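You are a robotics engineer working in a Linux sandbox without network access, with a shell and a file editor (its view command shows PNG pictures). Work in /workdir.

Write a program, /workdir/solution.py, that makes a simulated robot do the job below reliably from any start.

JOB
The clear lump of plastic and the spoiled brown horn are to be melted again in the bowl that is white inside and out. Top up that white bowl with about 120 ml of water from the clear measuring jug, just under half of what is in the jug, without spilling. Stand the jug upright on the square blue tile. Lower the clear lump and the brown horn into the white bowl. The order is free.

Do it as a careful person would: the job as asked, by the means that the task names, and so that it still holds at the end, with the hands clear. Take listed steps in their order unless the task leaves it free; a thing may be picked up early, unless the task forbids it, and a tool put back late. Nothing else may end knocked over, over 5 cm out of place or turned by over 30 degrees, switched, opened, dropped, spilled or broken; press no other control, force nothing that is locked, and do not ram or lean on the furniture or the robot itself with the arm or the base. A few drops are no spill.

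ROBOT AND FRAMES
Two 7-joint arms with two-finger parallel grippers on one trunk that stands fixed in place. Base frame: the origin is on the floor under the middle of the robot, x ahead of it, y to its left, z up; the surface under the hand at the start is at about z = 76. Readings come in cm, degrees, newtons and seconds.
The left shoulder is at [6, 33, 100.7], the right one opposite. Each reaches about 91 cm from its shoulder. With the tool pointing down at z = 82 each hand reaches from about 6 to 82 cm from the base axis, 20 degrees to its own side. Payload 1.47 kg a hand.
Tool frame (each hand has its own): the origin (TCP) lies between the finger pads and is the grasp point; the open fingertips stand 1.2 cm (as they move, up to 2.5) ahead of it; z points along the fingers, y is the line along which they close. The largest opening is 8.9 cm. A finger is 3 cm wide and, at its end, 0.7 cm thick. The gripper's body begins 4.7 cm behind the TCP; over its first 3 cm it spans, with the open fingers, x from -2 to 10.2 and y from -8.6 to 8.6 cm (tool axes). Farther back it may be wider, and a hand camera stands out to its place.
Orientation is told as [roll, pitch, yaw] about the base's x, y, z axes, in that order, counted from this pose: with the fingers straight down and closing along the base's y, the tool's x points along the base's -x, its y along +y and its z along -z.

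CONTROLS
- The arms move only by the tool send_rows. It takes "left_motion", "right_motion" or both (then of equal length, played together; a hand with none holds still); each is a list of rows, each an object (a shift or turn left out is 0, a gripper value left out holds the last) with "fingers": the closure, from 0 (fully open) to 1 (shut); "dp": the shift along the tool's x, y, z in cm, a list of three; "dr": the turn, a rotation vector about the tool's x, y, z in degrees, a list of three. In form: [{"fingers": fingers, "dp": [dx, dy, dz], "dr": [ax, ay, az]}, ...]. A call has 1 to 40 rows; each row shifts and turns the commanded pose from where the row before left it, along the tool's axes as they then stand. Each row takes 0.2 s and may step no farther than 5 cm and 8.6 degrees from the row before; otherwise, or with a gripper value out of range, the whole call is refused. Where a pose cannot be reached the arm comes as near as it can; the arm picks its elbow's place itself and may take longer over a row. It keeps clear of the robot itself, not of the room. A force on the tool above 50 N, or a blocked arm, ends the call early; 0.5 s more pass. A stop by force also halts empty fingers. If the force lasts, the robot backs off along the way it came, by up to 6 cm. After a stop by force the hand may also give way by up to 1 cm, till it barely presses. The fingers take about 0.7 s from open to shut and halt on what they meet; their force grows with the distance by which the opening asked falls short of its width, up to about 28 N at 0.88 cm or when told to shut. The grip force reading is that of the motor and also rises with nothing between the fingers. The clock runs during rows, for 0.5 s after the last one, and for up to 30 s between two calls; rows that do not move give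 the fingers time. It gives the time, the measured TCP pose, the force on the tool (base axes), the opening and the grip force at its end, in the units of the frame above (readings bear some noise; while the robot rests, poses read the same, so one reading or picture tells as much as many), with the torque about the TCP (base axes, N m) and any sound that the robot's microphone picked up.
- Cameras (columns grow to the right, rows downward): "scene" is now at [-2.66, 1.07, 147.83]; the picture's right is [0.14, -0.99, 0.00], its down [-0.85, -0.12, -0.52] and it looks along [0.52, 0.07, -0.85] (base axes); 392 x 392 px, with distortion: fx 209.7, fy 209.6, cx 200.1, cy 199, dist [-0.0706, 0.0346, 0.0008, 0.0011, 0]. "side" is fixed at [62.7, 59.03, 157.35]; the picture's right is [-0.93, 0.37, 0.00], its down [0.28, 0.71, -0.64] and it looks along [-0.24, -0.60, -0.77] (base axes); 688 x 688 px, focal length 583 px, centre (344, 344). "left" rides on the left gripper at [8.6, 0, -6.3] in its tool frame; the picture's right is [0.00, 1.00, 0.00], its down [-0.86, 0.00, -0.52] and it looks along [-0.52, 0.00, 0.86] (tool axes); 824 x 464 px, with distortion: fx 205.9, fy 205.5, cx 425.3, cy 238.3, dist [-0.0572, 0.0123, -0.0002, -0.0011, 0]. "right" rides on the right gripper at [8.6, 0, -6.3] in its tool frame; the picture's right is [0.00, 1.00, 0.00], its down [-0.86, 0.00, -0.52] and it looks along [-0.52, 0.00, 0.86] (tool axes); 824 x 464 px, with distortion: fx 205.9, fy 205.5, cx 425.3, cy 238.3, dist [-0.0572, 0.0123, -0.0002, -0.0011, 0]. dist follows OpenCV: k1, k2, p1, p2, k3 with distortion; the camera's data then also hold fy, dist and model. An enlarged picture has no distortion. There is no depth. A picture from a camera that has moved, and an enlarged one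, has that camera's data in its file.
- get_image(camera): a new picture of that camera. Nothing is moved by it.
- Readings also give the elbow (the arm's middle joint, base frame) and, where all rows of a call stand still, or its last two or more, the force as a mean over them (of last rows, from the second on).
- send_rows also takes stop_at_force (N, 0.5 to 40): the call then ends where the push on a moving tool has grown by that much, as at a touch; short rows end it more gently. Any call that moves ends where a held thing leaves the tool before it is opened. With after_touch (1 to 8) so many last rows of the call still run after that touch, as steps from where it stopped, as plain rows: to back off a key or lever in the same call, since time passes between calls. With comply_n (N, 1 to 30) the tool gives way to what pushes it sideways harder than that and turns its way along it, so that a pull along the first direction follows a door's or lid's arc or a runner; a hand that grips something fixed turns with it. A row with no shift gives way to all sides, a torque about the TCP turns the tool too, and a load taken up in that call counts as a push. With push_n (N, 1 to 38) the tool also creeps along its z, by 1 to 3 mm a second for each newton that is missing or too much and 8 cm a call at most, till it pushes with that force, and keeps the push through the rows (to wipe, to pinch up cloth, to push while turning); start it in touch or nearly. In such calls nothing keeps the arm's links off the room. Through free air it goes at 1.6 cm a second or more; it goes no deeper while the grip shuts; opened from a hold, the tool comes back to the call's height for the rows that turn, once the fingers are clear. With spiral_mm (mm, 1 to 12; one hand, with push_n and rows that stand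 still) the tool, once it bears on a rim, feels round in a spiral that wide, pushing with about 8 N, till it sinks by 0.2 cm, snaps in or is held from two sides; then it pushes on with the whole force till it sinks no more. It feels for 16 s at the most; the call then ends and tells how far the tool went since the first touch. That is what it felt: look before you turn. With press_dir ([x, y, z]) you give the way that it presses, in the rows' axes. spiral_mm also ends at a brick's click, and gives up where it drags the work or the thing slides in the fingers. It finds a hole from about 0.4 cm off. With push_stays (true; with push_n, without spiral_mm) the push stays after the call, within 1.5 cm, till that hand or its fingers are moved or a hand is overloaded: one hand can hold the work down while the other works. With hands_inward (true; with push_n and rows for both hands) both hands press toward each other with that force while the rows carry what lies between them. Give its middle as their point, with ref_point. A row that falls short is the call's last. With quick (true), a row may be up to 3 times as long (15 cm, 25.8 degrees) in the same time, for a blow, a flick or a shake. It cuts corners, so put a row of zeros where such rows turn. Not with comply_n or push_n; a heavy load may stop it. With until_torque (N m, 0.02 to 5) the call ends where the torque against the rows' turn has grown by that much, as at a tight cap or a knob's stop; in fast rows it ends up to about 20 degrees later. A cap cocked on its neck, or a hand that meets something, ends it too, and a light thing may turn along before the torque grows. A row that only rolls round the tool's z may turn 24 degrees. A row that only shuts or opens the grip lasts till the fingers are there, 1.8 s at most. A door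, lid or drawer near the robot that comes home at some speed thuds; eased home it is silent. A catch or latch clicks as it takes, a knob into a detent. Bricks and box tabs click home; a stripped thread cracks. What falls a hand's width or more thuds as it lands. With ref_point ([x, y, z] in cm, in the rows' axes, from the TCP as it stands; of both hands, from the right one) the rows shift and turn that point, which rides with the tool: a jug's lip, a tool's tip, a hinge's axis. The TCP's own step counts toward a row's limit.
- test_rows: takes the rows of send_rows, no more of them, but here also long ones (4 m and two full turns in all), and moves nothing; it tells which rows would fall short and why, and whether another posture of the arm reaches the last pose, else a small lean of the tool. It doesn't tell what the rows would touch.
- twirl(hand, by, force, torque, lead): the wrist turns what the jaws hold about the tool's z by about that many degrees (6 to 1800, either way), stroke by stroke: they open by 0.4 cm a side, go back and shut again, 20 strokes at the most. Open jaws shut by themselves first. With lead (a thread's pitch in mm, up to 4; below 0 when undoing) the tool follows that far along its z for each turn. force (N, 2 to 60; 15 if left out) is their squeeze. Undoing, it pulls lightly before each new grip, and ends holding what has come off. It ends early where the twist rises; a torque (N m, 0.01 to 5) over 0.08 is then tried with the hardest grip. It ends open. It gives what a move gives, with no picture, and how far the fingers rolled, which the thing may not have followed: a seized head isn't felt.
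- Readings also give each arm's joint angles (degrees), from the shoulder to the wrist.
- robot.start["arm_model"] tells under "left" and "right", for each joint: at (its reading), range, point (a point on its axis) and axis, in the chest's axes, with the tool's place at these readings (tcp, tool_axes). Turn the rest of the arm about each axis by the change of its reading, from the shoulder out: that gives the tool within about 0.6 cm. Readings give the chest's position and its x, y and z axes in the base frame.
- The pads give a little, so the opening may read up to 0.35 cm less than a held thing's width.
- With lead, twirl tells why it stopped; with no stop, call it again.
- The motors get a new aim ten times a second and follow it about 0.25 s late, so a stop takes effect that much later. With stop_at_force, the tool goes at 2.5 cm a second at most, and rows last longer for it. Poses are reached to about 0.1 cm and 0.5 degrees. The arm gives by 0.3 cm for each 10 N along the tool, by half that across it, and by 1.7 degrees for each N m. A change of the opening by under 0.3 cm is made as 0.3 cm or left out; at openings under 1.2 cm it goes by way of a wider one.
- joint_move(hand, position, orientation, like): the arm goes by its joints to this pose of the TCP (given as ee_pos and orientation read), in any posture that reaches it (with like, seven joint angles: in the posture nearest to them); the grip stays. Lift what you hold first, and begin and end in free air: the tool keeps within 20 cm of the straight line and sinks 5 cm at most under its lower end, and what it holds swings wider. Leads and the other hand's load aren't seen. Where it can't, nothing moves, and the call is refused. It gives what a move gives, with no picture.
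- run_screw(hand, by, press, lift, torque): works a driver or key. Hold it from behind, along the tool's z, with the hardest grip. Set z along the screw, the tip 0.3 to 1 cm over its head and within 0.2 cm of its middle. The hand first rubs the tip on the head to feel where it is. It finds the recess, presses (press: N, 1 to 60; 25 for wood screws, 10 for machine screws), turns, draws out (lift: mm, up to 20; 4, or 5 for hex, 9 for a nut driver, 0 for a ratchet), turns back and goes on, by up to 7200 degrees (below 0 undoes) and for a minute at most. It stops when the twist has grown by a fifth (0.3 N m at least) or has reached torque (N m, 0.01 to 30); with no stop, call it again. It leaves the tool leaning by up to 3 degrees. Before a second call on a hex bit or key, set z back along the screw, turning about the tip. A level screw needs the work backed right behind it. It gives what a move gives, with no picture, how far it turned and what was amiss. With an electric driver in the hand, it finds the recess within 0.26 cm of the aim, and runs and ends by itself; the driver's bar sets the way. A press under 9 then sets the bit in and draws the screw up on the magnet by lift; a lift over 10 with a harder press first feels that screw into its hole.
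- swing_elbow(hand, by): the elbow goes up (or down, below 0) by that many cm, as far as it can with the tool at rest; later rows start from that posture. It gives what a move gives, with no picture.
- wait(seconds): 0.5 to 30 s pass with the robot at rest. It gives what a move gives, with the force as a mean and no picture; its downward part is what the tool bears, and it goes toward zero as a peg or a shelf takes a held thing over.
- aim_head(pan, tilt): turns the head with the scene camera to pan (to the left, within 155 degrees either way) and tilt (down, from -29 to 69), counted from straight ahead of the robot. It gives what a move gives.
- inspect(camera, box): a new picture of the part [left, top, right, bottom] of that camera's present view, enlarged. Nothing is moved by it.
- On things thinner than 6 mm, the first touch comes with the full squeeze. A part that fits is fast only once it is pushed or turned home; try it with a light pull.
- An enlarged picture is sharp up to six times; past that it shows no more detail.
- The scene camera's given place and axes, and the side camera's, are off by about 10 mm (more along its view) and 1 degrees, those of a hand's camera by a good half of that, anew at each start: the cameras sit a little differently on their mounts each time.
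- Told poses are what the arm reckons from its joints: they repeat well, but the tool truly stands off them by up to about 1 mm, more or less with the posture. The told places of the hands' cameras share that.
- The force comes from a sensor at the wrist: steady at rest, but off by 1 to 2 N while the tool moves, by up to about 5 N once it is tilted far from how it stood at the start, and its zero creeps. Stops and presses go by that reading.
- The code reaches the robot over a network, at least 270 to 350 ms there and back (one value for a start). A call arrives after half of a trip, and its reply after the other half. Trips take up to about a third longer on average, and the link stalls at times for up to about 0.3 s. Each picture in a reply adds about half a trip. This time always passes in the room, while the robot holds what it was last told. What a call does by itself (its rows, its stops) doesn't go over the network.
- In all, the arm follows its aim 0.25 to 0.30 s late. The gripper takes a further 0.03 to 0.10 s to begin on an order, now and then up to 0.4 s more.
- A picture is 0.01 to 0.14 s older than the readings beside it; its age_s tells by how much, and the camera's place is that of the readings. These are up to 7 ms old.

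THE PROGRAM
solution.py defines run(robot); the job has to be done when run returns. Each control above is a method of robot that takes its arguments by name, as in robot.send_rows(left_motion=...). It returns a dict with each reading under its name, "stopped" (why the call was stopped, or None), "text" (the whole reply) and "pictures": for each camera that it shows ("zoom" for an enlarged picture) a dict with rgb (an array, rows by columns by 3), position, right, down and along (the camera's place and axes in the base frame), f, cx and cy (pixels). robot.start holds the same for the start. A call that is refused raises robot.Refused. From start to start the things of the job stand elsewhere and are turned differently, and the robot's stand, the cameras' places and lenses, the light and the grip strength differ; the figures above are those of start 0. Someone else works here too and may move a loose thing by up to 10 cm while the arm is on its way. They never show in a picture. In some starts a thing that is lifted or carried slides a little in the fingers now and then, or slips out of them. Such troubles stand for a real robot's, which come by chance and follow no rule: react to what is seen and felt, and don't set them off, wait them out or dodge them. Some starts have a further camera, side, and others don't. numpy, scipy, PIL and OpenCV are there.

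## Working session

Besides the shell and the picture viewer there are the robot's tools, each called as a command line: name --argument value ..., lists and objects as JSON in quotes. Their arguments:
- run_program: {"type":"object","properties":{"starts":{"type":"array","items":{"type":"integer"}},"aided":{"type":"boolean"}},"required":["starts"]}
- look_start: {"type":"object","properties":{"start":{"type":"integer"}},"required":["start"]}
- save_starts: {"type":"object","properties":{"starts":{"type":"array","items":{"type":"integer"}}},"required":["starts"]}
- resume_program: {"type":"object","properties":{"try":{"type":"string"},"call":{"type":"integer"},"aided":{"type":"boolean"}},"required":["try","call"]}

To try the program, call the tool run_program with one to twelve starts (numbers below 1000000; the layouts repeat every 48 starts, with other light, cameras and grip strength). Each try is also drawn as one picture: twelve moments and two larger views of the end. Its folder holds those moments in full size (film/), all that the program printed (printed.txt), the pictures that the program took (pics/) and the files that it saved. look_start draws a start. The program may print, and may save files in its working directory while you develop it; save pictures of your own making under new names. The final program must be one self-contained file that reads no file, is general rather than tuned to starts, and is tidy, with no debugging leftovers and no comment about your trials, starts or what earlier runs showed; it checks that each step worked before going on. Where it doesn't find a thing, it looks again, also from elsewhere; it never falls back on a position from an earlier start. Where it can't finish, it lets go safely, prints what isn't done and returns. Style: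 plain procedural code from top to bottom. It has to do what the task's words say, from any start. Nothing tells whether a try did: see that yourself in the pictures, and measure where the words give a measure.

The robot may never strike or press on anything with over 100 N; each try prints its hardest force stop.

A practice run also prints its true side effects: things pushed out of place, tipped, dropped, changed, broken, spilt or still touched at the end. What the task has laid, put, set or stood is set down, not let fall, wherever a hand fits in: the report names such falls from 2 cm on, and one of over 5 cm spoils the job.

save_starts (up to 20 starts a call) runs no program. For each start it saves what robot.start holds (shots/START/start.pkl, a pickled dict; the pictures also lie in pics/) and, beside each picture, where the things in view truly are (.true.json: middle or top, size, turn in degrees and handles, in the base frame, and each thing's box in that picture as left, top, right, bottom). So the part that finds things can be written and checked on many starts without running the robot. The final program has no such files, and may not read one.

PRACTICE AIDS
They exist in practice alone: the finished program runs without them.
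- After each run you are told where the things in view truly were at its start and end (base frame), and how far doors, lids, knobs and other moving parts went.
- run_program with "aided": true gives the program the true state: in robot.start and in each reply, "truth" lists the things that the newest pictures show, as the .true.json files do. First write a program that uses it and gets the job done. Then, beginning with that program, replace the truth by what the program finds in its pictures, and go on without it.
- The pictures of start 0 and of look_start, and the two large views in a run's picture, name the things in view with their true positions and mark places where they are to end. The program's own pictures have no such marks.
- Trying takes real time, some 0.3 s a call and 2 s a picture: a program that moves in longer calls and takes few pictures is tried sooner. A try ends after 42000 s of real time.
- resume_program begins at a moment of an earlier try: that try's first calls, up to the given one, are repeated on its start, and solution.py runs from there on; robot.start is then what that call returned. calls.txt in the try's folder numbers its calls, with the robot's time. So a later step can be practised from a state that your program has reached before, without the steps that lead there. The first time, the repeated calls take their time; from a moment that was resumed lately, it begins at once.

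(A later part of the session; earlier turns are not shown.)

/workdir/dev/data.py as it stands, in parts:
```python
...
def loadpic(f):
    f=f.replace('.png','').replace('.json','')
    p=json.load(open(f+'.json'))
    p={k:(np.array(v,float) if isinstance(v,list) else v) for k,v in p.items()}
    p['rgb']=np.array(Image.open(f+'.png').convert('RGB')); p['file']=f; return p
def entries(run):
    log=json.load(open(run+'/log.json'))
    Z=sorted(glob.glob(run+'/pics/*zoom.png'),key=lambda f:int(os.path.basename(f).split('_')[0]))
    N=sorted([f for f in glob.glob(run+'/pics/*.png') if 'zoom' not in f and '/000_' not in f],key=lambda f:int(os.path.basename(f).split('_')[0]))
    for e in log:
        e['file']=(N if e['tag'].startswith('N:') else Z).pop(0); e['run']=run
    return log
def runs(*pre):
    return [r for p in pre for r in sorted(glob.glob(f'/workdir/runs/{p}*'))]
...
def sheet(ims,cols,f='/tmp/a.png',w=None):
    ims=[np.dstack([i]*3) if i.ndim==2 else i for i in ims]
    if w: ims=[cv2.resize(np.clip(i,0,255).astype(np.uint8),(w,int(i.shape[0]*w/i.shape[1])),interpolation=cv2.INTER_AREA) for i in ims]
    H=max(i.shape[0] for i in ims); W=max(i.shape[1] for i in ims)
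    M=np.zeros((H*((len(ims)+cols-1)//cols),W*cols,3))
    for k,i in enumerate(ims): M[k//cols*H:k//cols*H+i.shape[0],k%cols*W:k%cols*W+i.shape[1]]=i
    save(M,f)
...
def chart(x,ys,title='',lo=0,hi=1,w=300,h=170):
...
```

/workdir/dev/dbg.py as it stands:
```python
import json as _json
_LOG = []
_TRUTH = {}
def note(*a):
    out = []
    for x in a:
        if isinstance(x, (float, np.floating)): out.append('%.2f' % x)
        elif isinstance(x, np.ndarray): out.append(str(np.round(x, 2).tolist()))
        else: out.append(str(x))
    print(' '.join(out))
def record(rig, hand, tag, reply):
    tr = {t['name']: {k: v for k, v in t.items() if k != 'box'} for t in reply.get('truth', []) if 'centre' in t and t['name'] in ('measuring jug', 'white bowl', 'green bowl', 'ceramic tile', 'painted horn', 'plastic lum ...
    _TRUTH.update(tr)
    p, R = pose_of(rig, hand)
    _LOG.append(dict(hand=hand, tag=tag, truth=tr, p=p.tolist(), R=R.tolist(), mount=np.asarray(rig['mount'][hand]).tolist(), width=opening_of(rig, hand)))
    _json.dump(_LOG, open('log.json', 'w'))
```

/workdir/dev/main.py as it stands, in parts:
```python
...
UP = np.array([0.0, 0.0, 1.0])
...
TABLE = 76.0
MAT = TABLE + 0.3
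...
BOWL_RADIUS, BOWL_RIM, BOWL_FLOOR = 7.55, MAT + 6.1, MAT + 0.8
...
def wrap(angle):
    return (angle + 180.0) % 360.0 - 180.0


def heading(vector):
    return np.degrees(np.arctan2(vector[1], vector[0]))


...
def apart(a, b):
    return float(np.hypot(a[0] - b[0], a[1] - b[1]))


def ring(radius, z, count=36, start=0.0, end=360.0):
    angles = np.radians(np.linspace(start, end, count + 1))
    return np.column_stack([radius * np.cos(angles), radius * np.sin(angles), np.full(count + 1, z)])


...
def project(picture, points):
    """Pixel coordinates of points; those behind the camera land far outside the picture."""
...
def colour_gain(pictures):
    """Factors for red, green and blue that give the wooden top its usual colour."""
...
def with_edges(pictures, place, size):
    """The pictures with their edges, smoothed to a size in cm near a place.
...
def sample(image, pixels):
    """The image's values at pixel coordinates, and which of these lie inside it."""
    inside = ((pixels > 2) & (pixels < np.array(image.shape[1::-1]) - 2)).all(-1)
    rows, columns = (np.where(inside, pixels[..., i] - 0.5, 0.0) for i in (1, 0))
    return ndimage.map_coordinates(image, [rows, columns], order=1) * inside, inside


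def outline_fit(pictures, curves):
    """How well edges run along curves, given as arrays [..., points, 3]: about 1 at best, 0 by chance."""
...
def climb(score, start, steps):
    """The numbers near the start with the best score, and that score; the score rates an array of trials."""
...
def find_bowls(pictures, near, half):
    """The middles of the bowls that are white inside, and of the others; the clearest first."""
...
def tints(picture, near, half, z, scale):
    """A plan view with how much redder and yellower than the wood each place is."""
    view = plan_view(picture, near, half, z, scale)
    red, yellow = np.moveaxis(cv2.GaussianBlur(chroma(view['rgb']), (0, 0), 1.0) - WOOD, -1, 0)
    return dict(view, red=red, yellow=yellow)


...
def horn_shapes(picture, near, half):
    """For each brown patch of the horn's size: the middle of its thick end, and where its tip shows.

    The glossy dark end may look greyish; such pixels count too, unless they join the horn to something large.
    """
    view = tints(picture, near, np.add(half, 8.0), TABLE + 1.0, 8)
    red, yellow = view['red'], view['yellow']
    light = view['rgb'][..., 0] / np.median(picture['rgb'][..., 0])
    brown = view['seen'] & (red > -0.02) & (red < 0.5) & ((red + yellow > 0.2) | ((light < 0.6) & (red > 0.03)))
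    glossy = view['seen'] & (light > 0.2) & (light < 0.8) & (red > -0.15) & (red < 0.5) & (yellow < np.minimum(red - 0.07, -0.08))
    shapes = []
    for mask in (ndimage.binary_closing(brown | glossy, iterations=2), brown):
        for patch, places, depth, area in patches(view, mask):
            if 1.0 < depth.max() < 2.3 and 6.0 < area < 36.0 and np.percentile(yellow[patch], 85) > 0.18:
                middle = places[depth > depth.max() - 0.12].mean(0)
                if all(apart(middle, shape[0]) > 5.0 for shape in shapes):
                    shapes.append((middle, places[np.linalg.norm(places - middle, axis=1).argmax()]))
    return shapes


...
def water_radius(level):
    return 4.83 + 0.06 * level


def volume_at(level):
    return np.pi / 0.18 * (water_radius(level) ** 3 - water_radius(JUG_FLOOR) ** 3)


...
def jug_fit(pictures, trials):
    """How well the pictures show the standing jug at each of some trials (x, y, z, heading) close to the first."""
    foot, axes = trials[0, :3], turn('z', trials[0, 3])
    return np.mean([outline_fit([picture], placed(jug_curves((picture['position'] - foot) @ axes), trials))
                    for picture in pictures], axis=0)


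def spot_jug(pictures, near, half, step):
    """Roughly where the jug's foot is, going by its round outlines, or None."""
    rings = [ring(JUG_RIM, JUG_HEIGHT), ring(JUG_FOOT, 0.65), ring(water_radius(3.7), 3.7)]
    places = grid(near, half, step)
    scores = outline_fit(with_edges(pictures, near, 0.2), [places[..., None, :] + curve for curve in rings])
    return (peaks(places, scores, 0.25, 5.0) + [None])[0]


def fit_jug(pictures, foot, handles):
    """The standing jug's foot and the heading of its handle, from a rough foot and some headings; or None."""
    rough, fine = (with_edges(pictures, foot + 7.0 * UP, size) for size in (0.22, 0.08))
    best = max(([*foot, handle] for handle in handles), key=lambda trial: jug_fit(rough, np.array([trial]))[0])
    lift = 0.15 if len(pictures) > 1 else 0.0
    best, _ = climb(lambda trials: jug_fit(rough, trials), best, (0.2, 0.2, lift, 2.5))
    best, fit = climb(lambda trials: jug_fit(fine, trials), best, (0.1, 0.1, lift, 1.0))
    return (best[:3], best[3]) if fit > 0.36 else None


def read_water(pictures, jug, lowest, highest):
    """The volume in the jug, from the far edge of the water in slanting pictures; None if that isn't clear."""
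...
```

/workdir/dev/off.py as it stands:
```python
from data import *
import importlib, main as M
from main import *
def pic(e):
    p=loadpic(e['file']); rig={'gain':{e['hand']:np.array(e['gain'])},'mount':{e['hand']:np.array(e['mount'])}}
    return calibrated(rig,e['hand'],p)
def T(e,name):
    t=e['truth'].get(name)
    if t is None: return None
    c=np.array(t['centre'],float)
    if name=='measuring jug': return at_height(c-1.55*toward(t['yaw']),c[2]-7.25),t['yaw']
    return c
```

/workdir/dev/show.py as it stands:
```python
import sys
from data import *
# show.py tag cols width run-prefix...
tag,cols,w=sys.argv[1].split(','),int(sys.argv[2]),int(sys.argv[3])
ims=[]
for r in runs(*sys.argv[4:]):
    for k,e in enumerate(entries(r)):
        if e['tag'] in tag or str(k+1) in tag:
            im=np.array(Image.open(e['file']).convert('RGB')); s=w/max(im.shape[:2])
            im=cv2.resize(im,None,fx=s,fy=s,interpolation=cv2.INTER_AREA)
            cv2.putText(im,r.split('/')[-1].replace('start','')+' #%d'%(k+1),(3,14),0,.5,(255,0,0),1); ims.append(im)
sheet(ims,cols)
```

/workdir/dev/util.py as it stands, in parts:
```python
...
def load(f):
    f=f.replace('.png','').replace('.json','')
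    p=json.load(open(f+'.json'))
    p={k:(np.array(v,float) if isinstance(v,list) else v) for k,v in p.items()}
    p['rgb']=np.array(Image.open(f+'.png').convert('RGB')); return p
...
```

```bash
cd /workdir/dev && python3 - <<'E'
from off import *
ims=[]
for run,ks,t in (('013_start4',(17,23),(39,-10.3)),('012_start16',(28,37),(54,6.3)),('012_start21',(10,),(29,-16)),('012_start4',(2,),(54,-49))):
  E=entries(runs(run)[0])
  for k in ks:
    e=E[k-1]
    if k==2: e['gain']=colour_gain([loadpic(x['file']) for x in E[:2]])
    p=pic(e); view=tints(p,np.array([*t,77.0]),6.0,TABLE+1.0,8)
    red,yellow=view['red'],view['yellow']; light=view['rgb'][...,0]/np.median(p['rgb'][...,0])
    print(run,k,'median',np.median(p['rgb'][...,0]),'wood',np.round([np.median(red),np.median(yellow),np.median(light)],2))
    if k in(17,23,28):
        i,j=(34,42) if run=='013_start4' else (32,45)
        for di in (-6,0,6): print('  ',[tuple(np.round([float(red[i+di,j+dj]),float(yellow[i+di,j+dj]),float(light[i+di,j+dj])],2).tolist()) for dj in (-5,0,5)])
    ims+=[cv2.resize(np.clip(x,0,255).astype(np.uint8),None,fx=2.2,fy=2.2) for x in (view['rgb'],128+red*400,128+yellow*300)]
sheet(ims,6)
E
```

```text
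013_start4 17 median 93.0 wood [-0.   -0.02  1.9 ]
   [(0.09, 0.05, 0.65), (-0.04, -0.23, 1.25), (0.11, -0.04, 0.8)]
   [(0.07, -0.1, 0.82), (0.05, -0.14, 0.84), (-0.05, -0.24, 1.33)]
   [(0.13, -0.03, 0.7), (0.03, -0.13, 0.85), (0.02, -0.12, 1.05)]
013_start4 23 median 92.0 wood [ 0.01 -0.01  1.91]
   [(0.04, -0.1, 0.91), (-0.04, -0.24, 1.25), (0.07, -0.11, 0.88)]
   [(0.06, -0.11, 0.84), (0.02, -0.18, 0.92), (-0.05, -0.22, 1.37)]
   [(0.13, -0.03, 0.7), (-0.01, -0.13, 0.99), (0.03, -0.07, 1.18)]
012_start16 28 median 99.0 wood [0.01 0.02 1.36]
   [(-0.01, -0.14, 0.64), (0.01, -0.14, 0.64), (0.01, -0.16, 0.7)]
   [(-0.0, -0.07, 0.87), (0.04, -0.04, 0.78), (0.01, -0.1, 0.81)]
   [(0.06, 0.12, 0.93), (0.06, 0.09, 0.97), (0.04, 0.03, 0.97)]
012_start16 37 median 166.0 wood [-0.01 -0.01  1.  ]
012_start21 10 median 142.0 wood [0.02 0.03 0.89]
012_start4 2 median 152.0 wood [ 0.   -0.01  1.07]
```

View /tmp/a.png

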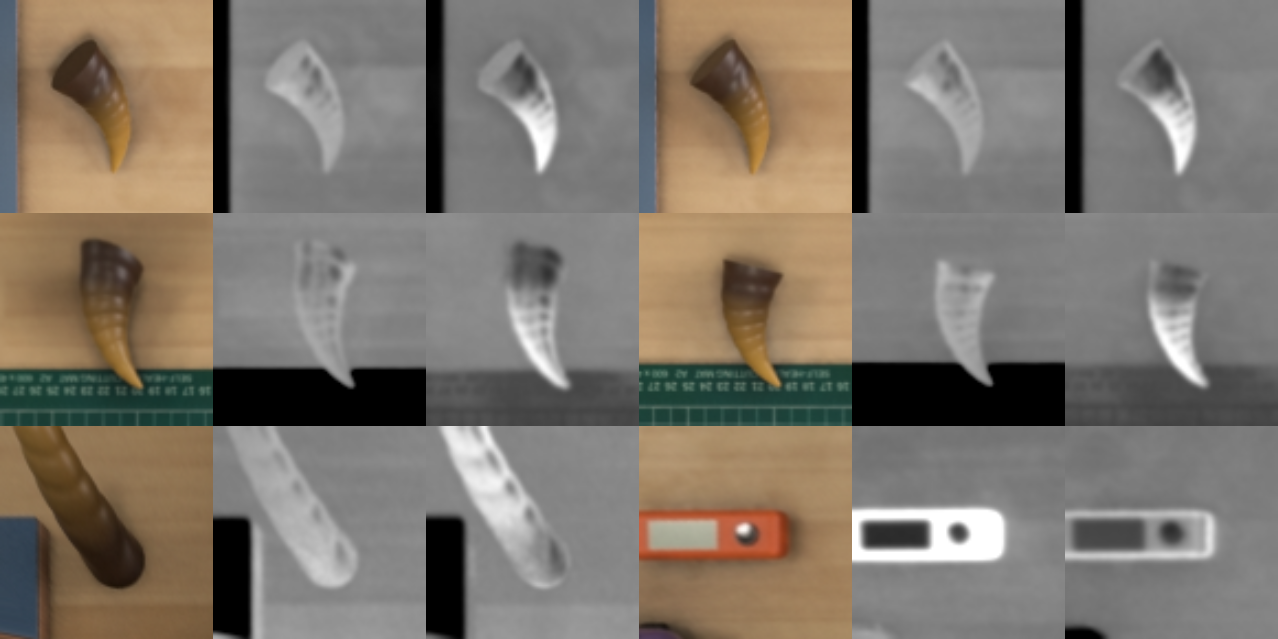

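```bash
cd /workdir/dev && python3 - <<'E'
s=open('main.py').read()
s=s.replace('''    light = view['rgb'][..., 0] / np.median(picture['rgb'][..., 0])
''','''    wooden = view['rgb'][view['seen'] & (np.hypot(red, yellow) < 0.08), 0]
    light = view['rgb'][..., 0] / (np.percentile(wooden, 60) if len(wooden) else 150.0)
''')
s=s.replace('''            if 1.0 < depth.max() < 2.3 and 6.0 < area < 36.0 and np.percentile(yellow[patch], 85) > 0.18:
''','''            tinted = np.percentile(yellow[patch], 85) > 0.18 and np.percentile(red[patch], 75) < 0.35
            if 1.0 < depth.max() < 2.3 and 6.0 < area < 36.0 and tinted:
''')
open('main.py','w').write(s)
E
python3 t_h.py 2>&1 | tail -32 | cut -c1-900
```

```text
miss 010_start12 7 ('stand', 'hover')
miss 010_start21 10 ('lying', 'hover')
miss 010_start27 27 ('stand', 'hover')
miss 010_start27 31 ('stand', 'hover')
miss /010_start4 7 ('stand', 'hover')
miss /010_start4 10 ('lying', 'hover')
miss /010_start4 11 ('lying', 'above')
miss /010_start4 12 ('lying', 'hover')
miss /010_start4 15 ('lying', 'above')
miss /010_start4 16 ('lying', 'hover')
miss /010_start4 19 ('lying', 'hover')
miss /010_start4 40 ('lying', 'above')
miss /010_start4 41 ('lying', 'hover')
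miss /010_start4 44 ('lying', 'above')
miss /010_start4 45 ('lying', 'hover')
miss /010_start4 48 ('lying', 'above')
miss /010_start4 49 ('lying', 'hover')
miss 012_start21 10 ('stand', 'hover')
miss /012_start4 10 ('stand', 'hover')
miss /013_start4 10 ('stand', 'hover')
('lying', 'above') 42 found 37 err [1.47 1.59 1.99 2.04] tip [4.8 4.9 5.  5.5 5.6]
('lying', 'hover') 30 found 22 err [1.67 2.07 2.25 2.27] tip [4.7 5.4 5.6 5.8 5.8]
('lying', 'survey') 61 found 57 err [0.85 1.83 2.12 2.71] tip [4.5 4.8 5.5 6.2 7.4]
('stand', 'above') 33 found 33 err [0.23 0.34 0.44 0.5 ] tip [3.1 3.3 3.6 3.7 3.7]
('stand', 'hover') 54 found 47 err [0.07 0.27 0.69 0.89] tip [2.  2.4 3.9 7.8 8.3]
('stand', 'survey') 77 found 77 err [0.03 0.67 1.05 1.49] tip [ 1.9  2.8  5.1  8.2 11.7]
0 []
```

```bash
cd /workdir/dev; cat > t_j.py <<'E'
from off import *
import sys
from multiprocessing import Pool
def groups(*pre):
    out=[]
    for r in runs(*pre):
        E=[e for e in entries(r) if e['tag']=='study_jug']
        out+=[E[i:i+3] for i in range(0,len(E),3)]
    return out
def one(G):
    P=[pic(e) for e in G]; t=next((T(e,'measuring jug') for e in G if T(e,'measuring jug')),None)
    foot=np.array(G[0]['middle'])-9*UP
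    spot=M.spot_jug(P,foot,11.0,0.4); j=M.fit_jug(P,spot,range(0,360,5))
    fine=with_edges(P,j[0]+7*UP,0.08)
    return G[0]['run'][-11:],round(apart(j[0],t[0]),2),round(j[0][2]-t[0][2],2),round(wrap(j[1]-t[1]),1),round(jug_fit(fine,np.array([[*j[0],j[1]]]))[0],2),round(M.read_water(P,j,1.6,5.0) or 0)
if __name__=='__main__':
    with Pool(2) as P:
        for r in P.map(one,groups(*sys.argv[1:])): print(*r)
E
python3 - <<'E'
s=open('main.py').read()
a='''    best, fit = climb(lambda trials: jug_fit(fine, trials), best, (0.1, 0.1, lift, 1.0))
'''
b='''    turned = best + np.outer(sorted(range(-20, 21, 2), key=abs), [0.0, 0.0, 0.0, 1.0])
    best, fit = climb(lambda trials: jug_fit(fine, trials), turned[jug_fit(fine, turned).argmax()], (0.1, 0.1, lift, 1.0))
'''
assert a in s; open('main.py','w').write(s.replace(a,b))
E
python3 t_j.py 013; python3 show.py pour 8 170 013
```

```text
013_start16 0.23 0.09 -0.4 0.67 258
013_start16 0.24 0.05 -0.2 0.67 254
013_start16 0.05 -0.03 -0.8 0.51 135
013_start21 0.21 -0.14 0.5 0.65 262
013_start21 0.27 -0.21 0.0 0.65 264
013_start21 0.12 -0.18 0.8 0.58 128
013_start27 0.08 0.05 -0.2 0.64 259
013_start27 0.15 0.09 -0.5 0.65 259
013_start27 0.15 0.12 -0.8 0.49 142
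/013_start4 0.05 -0.06 -0.1 0.66 254
/013_start4 0.05 -0.06 -0.1 0.67 253
/013_start4 0.08 0.01 0.8 0.56 125
```

View /tmp/a.png

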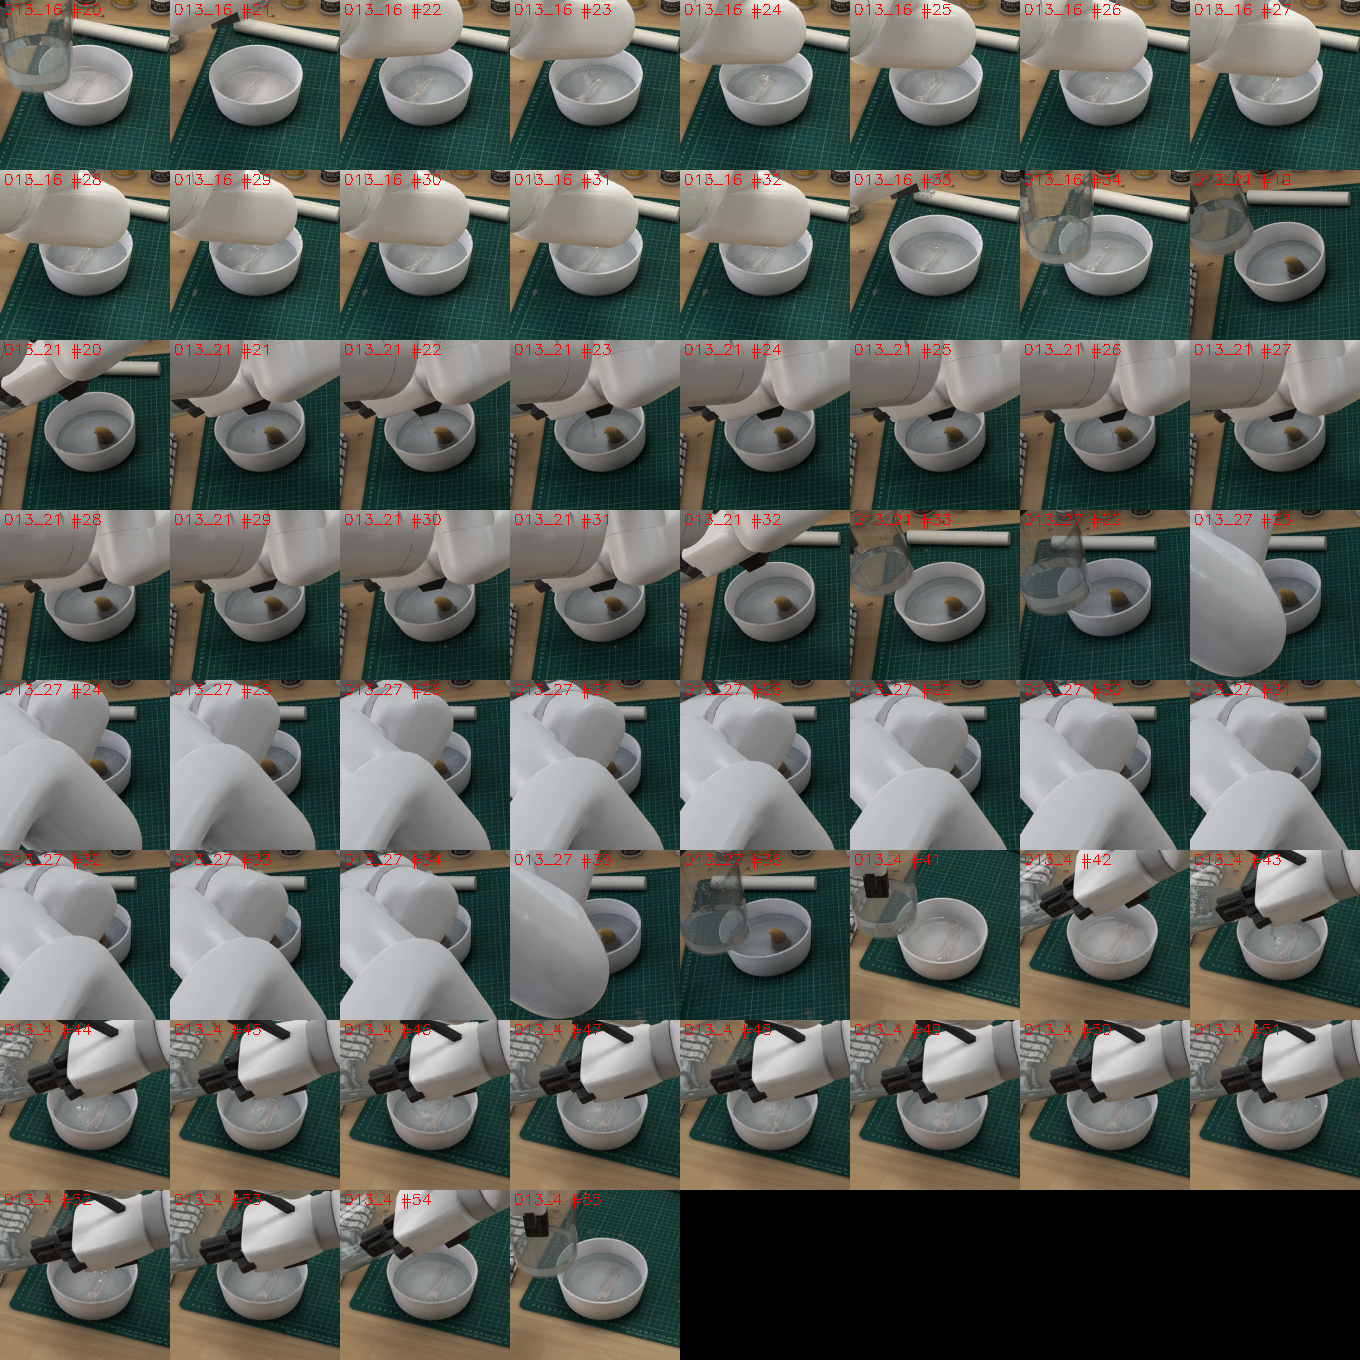

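```bash
cd /workdir/dev; python3 - <<'E'
from off import *
for r in runs('013'):
    E=entries(r); P=[e for e in E if e['tag']=='pour']
    print(r[-11:], [round(e['tilt'],1) for e in P]); 
    print('   ',[round(e['t']) for e in P])
    R=np.array(P[0]['R']); print('   lean',round(np.degrees(np.arccos(-R[2,2]))), P[7]['truth'].get('measuring jug'))
E
grep -h "carry_jug\|joint_move" ../runs/013_start27/full.txt | cut -c1-120 | sed -n '1,9p;16,20p'; grep -n "tilt\|def true" dbg.py t_j4.py | head
```

```text
013_start16 [0.2, 54.3, 64.6, 65.1, 66.2, 67.4, 67.9, 69.5, 69.4, 68.9, 69.0, 69.2, 69.5, 55.2, 0.1]
    [135, 141, 147, 149, 151, 153, 154, 156, 158, 160, 162, 163, 165, 169, 175]
   lean 4 {'name': 'measuring jug', 'centre': [88.5, 26.6, 91.6], 'size': [17.3, 12.0, 14.5], 'yaw': 44.0, 'tilt': 69, 'foot_top_z': [80.8, 102.4], 'handles': [[90.0, 28.2, 99.4]]}
013_start21 [0.2, 54.8, 63.4, 64.6, 65.5, 66.5, 67.4, 68.7, 68.4, 68.6, 68.6, 68.2, 68.4, 55.4, 0.1]
    [115, 121, 126, 128, 129, 131, 133, 135, 136, 138, 140, 141, 143, 145, 152]
   lean 4 {'name': 'measuring jug', 'centre': [70.0, 30.4, 91.4], 'size': [17.3, 12.0, 14.5], 'yaw': 78.0, 'tilt': 69, 'foot_top_z': [80.6, 102.1], 'handles': [[70.5, 32.6, 99.1]]}
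013_start27 [0.2, 54.8, 63.9, 64.7, 66.0, 67.0, 67.5, 68.7, 69.1, 69.2, 68.4, 68.9, 68.9, 55.1, 0.1]
    [128, 134, 140, 142, 143, 145, 147, 150, 151, 153, 154, 156, 157, 160, 166]
   lean 4 {'name': 'measuring jug', 'centre': [88.1, 22.2, 91.7], 'size': [17.3, 12.0, 14.5], 'yaw': 35.0, 'tilt': 68, 'foot_top_z': [80.9, 102.5], 'handles': [[90.0, 23.4, 99.4]]}
/013_start4 [0.1, 55.3, 64.5, 65.1, 66.1, 67.5, 68.3, 69.4, 69.4, 69.4, 69.1, 69.3, 69.5, 55.1, 0.1]
    [261, 267, 272, 274, 276, 278, 280, 281, 283, 284, 286, 288, 289, 292, 298]
   lean 3 {'name': 'measuring jug', 'centre': [55.2, 33.6, 91.8], 'size': [17.3, 12.0, 14.5], 'yaw': 109.0, 'tilt': 69, 'foot_top_z': [81.1, 102.5], 'handles': [[54.5, 35.7, 99.5]]}
joint_move 7 [36.4,18.6,113.7] [36.5,18.6,113.6] [36.5,-25.7,-7.9,113.4,-3.6,92.2,-140.9] None
  move 62 carry_jug l True [39.5,5.8,98.0] [39,-6,1,121,-2,67,-139] w 0.59
  move 64 carry_jug l True [70.6,26.1,98.1] [26,40,-35,65,25,79,30] w 0.59
  move 67 carry_jug l True [81.3,24.3,94.1] [55,59,-61,87,9,18,55] w 0.59
  move 69 carry_jug l True [80.8,23.7,92.8] [61,68,-68,91,9,11,64] w 0.59
  move 71 carry_jug l True [80.6,23.7,92.7] [62,69,-69,92,9,10,65] w 0.59
  move 73 carry_jug l True [80.6,23.6,92.5] [63,71,-70,92,10,10,66] w 0.59
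  move 75 carry_jug l True [80.5,23.5,92.4] [63,72,-71,93,10,9,67] w 0.59
  move 77 carry_jug l True [80.4,23.5,92.2] [64,73,-71,93,10,8,67] w 0.59
  move 91 carry_jug l True [81.3,24.2,94.0] [55,59,-61,87,9,18,56] w 0.59
  move 93 carry_jug l True [70.6,26.1,98.1] [26,40,-34,65,24,80,30] w 0.59
  move 96 carry_jug l True [42.0,-23.3,98.0] [71,42,-25,58,17,79,82] w 0.59
t_j4.py:24:        d=t-ref; tr=e['truth']['measuring jug']['tilt']; cmd=np.degrees(np.arccos(A[2,2]))
```

```bash
cd /workdir/dev && python3 - <<'E'
from off import *
ims=[]
for r in runs('013'):
    P=[e for e in entries(r) if e['tag']=='pour']
    for e in (P[0],P[-1]):
        p=loadpic(e['file']); im=p['rgb']; h,w=im.shape[:2]
        c=im[int(h*.2):int(h*.8),int(w*.18):int(w*.82)].astype(float); c=c*200/np.percentile(c,97)
        ims.append(cv2.resize(np.clip(c,0,255).astype(np.uint8),(340,int(340*c.shape[0]/c.shape[1])),interpolation=cv2.INTER_AREA))
    print(im.shape,p['f'])
sheet(ims,4)
E
```

```text
(392, 392, 3) 1424.7
(392, 392, 3) 1261.8
(392, 392, 3) 1402.1
(392, 392, 3) 1264.4
```

View /tmp/a.png

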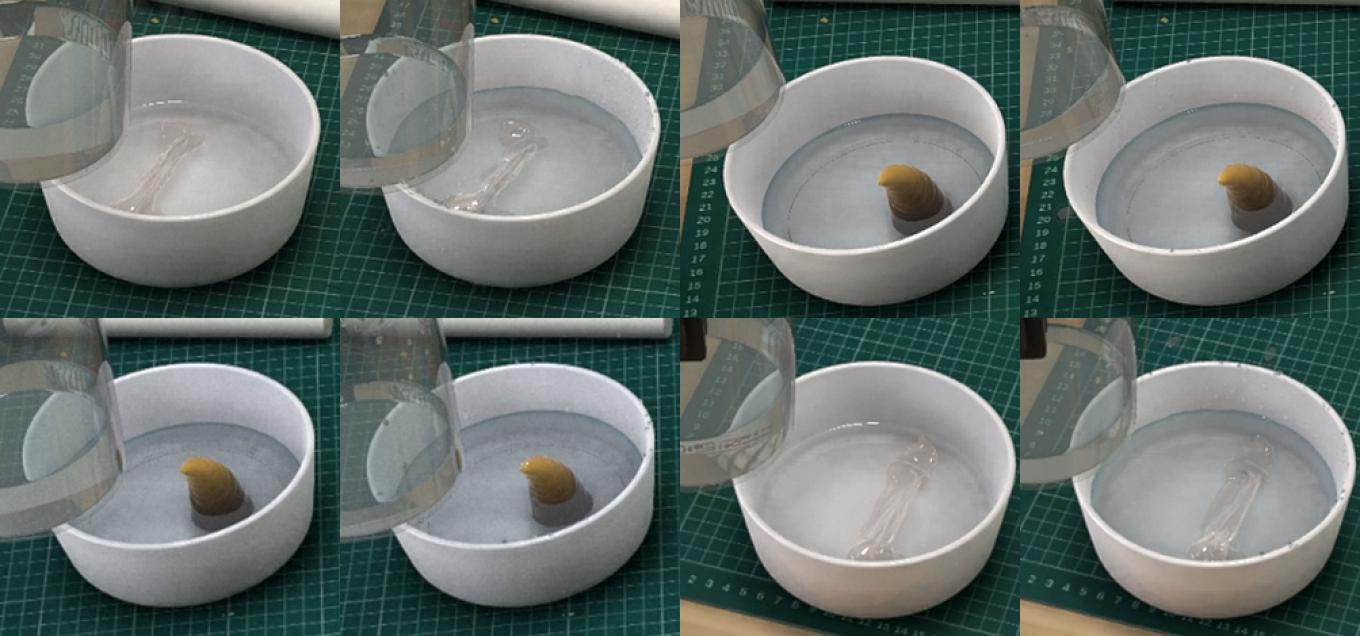

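```bash
cd /workdir/dev && cat > t_b.py <<'E'
from off import *
import sys
def scan(p,mid,levels,slope=0.17,r0=7.2):
    away=heading(mid-p['position'])
    shade=np.log(cv2.GaussianBlur(p['rgb'][...,0].astype(np.float32),(0,0),0.8)+10)
    arcs=np.array([ring(r0-slope*(BOWL_RIM-z),z-MAT,40,away-65,away+45) for z in levels])+mid
    prof=sample(shade,project(p,arcs))[0]
    d=np.gradient(prof,levels,axis=0)
    return np.tanh(d/0.8).mean(1), outline_fit(with_edges([p],mid,0.05),[arcs])
ims=[]
for r in runs(*sys.argv[1:]):
    P=[e for e in entries(r) if e['tag']=='pour']; t=T(P[0],'white bowl')
    levels=np.arange(77.3,81.8,0.01); ys=[];zs=[]
    for e in (P[0],P[1],P[-2],P[-1]):
        p=pic(e); w,o=find_bowls([p],t,6.0); 
        if e is P[0]: mid=(w+o)[0]
        a,b=scan(p,mid,levels); ys.append(a); zs.append(b)
        print(r[-11:],len(w),len(o),np.round((w+o)[0]-t,2)[:2] if w+o else None,'z',round(levels[a.argmax()],2),round(a.max(),2),'|',round(levels[b.argmax()],2),round(b.max(),2))
    ims+=[chart(levels,ys,r[-11:],-0.5,1,340,200),chart(levels,zs,r[-11:],-0.2,1.3,340,200)]
sheet(ims,4)
E
python3 t_b.py 013
```

```text
013_start16 1 0 [-0.6  -0.45] z 78.67 0.16 | 77.73 0.1
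013_start16 1 0 [-0.38  0.38] z 78.67 0.2 | 78.86 0.11
013_start16 1 0 [-0.6  -0.38] z 79.84 0.34 | 79.55 0.27
013_start16 1 0 [-0.53 -0.45] z 79.74 0.36 | 79.46 0.24
013_start21 1 0 [-0.15 -0.6 ] z 78.91 0.88 | 78.92 0.66
013_start21 1 0 [-0.15 -0.53] z 78.9 0.88 | 78.91 0.79
013_start21 1 0 [-0.15 -0.53] z 79.64 0.9 | 79.65 0.84
013_start21 1 0 [-0.15 -0.6 ] z 79.64 0.9 | 79.65 0.7
013_start27 1 0 [-0.75  0.38] z 78.84 0.69 | 78.86 0.42
013_start27 1 0 [-0.67  0.38] z 78.84 0.58 | 78.84 0.64
013_start27 1 0 [-0.67  0.3 ] z 79.64 0.59 | 79.64 0.63
013_start27 1 0 [-0.67  0.45] z 79.66 0.66 | 79.66 0.44
/013_start4 1 0 [ 0.15 -1.12] z 78.42 0.18 | 78.64 0.22
/013_start4 1 0 [-2.55 -1.95] z 78.41 0.18 | 77.66 0.33
/013_start4 1 0 [-2.48 -1.88] z 79.39 0.46 | 79.38 0.67
/013_start4 1 0 [ 0.23 -0.98] z 79.48 0.57 | 79.44 0.56
```

View /tmp/a.png

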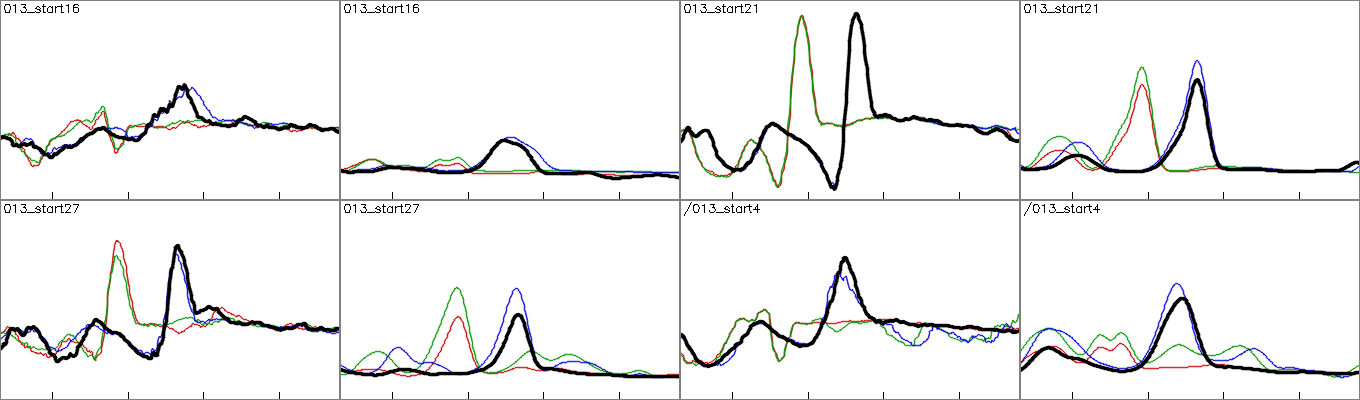

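```bash
cd /workdir/dev && cat > t_w.py <<'E'
from off import *
from t_j import groups
import sys
from multiprocessing import Pool
def one(G):
    P=[pic(e) for e in G]; foot=np.array(G[0]['middle'])-9*UP
    jug=M.fit_jug(P,M.spot_jug(P,foot,11.0,0.4),range(0,360,5))
    levels=np.arange(1.0,5.0,0.02); S=[]; dz=[]
    for p in with_edges(P,jug[0]+3*UP,0.05):
        if apart(p['position'],jug[0])>10:
            f=climb(lambda tr: jug_fit([p],tr),[*jug[0],jug[1]],(0.05,0.05,0.05,0.0))[0][:3]
            away=heading(f-p['position'])
            S.append(outline_fit([p],[f+np.array([ring(water_radius(z),z,40,away-70,away+70) for z in levels])])); dz.append(np.round(f-jug[0],2))
    m=np.mean(S,0)
    print(G[0]['run'][-11:],round(jug[0][2],2),[round(volume_at(levels[s.argmax()])) for s in S],round(volume_at(levels[m.argmax()])),*dz)
    return chart(levels,S+[m],G[0]['run'][-11:]+' %d'%volume_at(levels[m.argmax()]),-0.2,1.2,330,170)
if __name__=='__main__':
    GG=[G for G in groups(*sys.argv[1:]) if G[0]['middle'][1]<-15]
    with Pool(2) as P: sheet(P.map(one,GG),4)
E
python3 t_w.py 011 012 013
```

```text
/011_start0 76.62 [152, 121] 152 [-0.07 -0.04  0.1 ] [0.07 0.06 0.1 ]
/011_start0 76.59 [139, 133] 136 [-0.02  0.    0.01] [0.11 0.15 0.34]
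012_start21 76.47 [124, 119] 121 [-0.07  0.    0.09] [0.04 0.01 0.04]
012_start27 76.74 [136, 149] 142 [ 0.01 -0.01  0.01] [0.09 0.05 0.12]
013_start21 76.47 [125, 128] 128 [-0.04  0.01  0.05] [ 0.02  0.03 -0.  ]
013_start27 76.78 [132, 146] 142 [-0.06 -0.06  0.19] [0.19 0.1  0.11]
/011_start9 76.66 [110, 133] 105 [-0.15 -0.02  0.19] [-0.01  0.    0.  ]
012_start12 76.62 [125, 144] 133 [-0.2  -0.02  0.36] [0.24 0.05 0.29]
012_start15 76.81 [146, 130] 141 [-0.09 -0.06  0.25] [-0.1  -0.02 -0.2 ]
012_start16 76.66 [146, 124] 142 [-0.05  0.    0.06] [0.   0.04 0.05]
/012_start4 76.66 [101, 118] 116 [-0.12 -0.01  0.16] [0.06 0.01 0.  ]
013_start16 76.62 [136, 133] 135 [-0.04 -0.04  0.07] [0.03 0.01 0.04]
/013_start4 76.66 [121, 133] 125 [-0.24 -0.04  0.36] [0.14 0.06 0.19]
```

View /tmp/a.png

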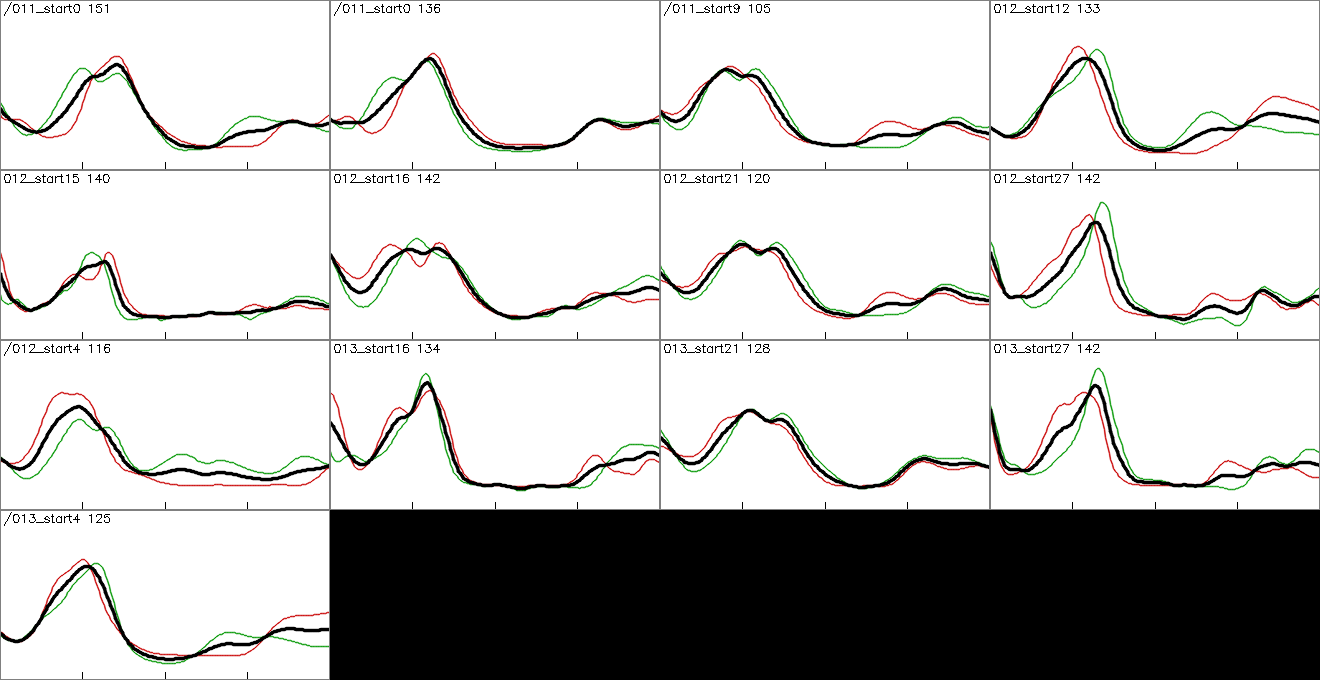

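```bash
cd /workdir/dev; cat > t_w2.py <<'E'
from off import *
from t_j import groups
import sys,pickle
from multiprocessing import Pool
levels=np.arange(0.8,5.6,0.02)
def one(G):
    P=[pic(e) for e in G]; foot=np.array(G[0]['middle'])-9*UP
    jug=M.fit_jug(P,M.spot_jug(P,foot,11.0,0.4),range(0,360,5)); out=[]
    for p in with_edges(P,jug[0]+3*UP,0.05):
        if apart(p['position'],jug[0])>10:
            f=climb(lambda tr: jug_fit([p],tr),[*jug[0],jug[1]],(0.05,0.05,0.05,0.0))[0][:3]
            away=heading(f-p['position']); d={}
            for key,c in (('own',f),('joint',jug[0])):
                px=project(p,c+np.array([ring(water_radius(z),z,120,away-90,away+90) for z in levels]))
                d[key]=cv2.remap(p['rgb'],*(px[...,i].astype(np.float32)-.5 for i in (0,1)),cv2.INTER_CUBIC)
                d[key+'s']=outline_fit([p],[c+np.array([ring(water_radius(z),z,40,away-70,away+70) for z in levels])])
            out.append(d)
    return G[0]['run'][-11:].strip('/'),G[0]['middle'][1]<-15,jug,out
if __name__=='__main__':
    with Pool(2) as P: R=P.map(one,groups(*sys.argv[1:]))
    pickle.dump(R,open('/tmp/w.pkl','wb'))
E
python3 t_w2.py 011 012 013; python3 - <<'E'
from off import *
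R=pickle.load(open('/tmp/w.pkl','rb')); ims=[]; seen=set()
for n,tile,jug,out in R:
    if (n,tile) in seen or n not in('011_start9','012_start4','013_start21','013_start27','012_start15','013_start16'): continue
    seen.add((n,tile))
    for d in out:
        im=d['own'][::-1].astype(float); im=np.clip((im-im.mean())*2.2+128,0,255).astype(np.uint8); im=cv2.resize(im,(165,300))
        cv2.putText(im,n.replace('start',''),(2,12),0,.45,(255,0,0))
        for z in range(1,6): y=int((5.6-z)/4.8*300); cv2.line(im,(0,y),(8,y),(255,255,0))
        ims.append(im)
sheet(ims,8)
E
```

```text
(no output)
```

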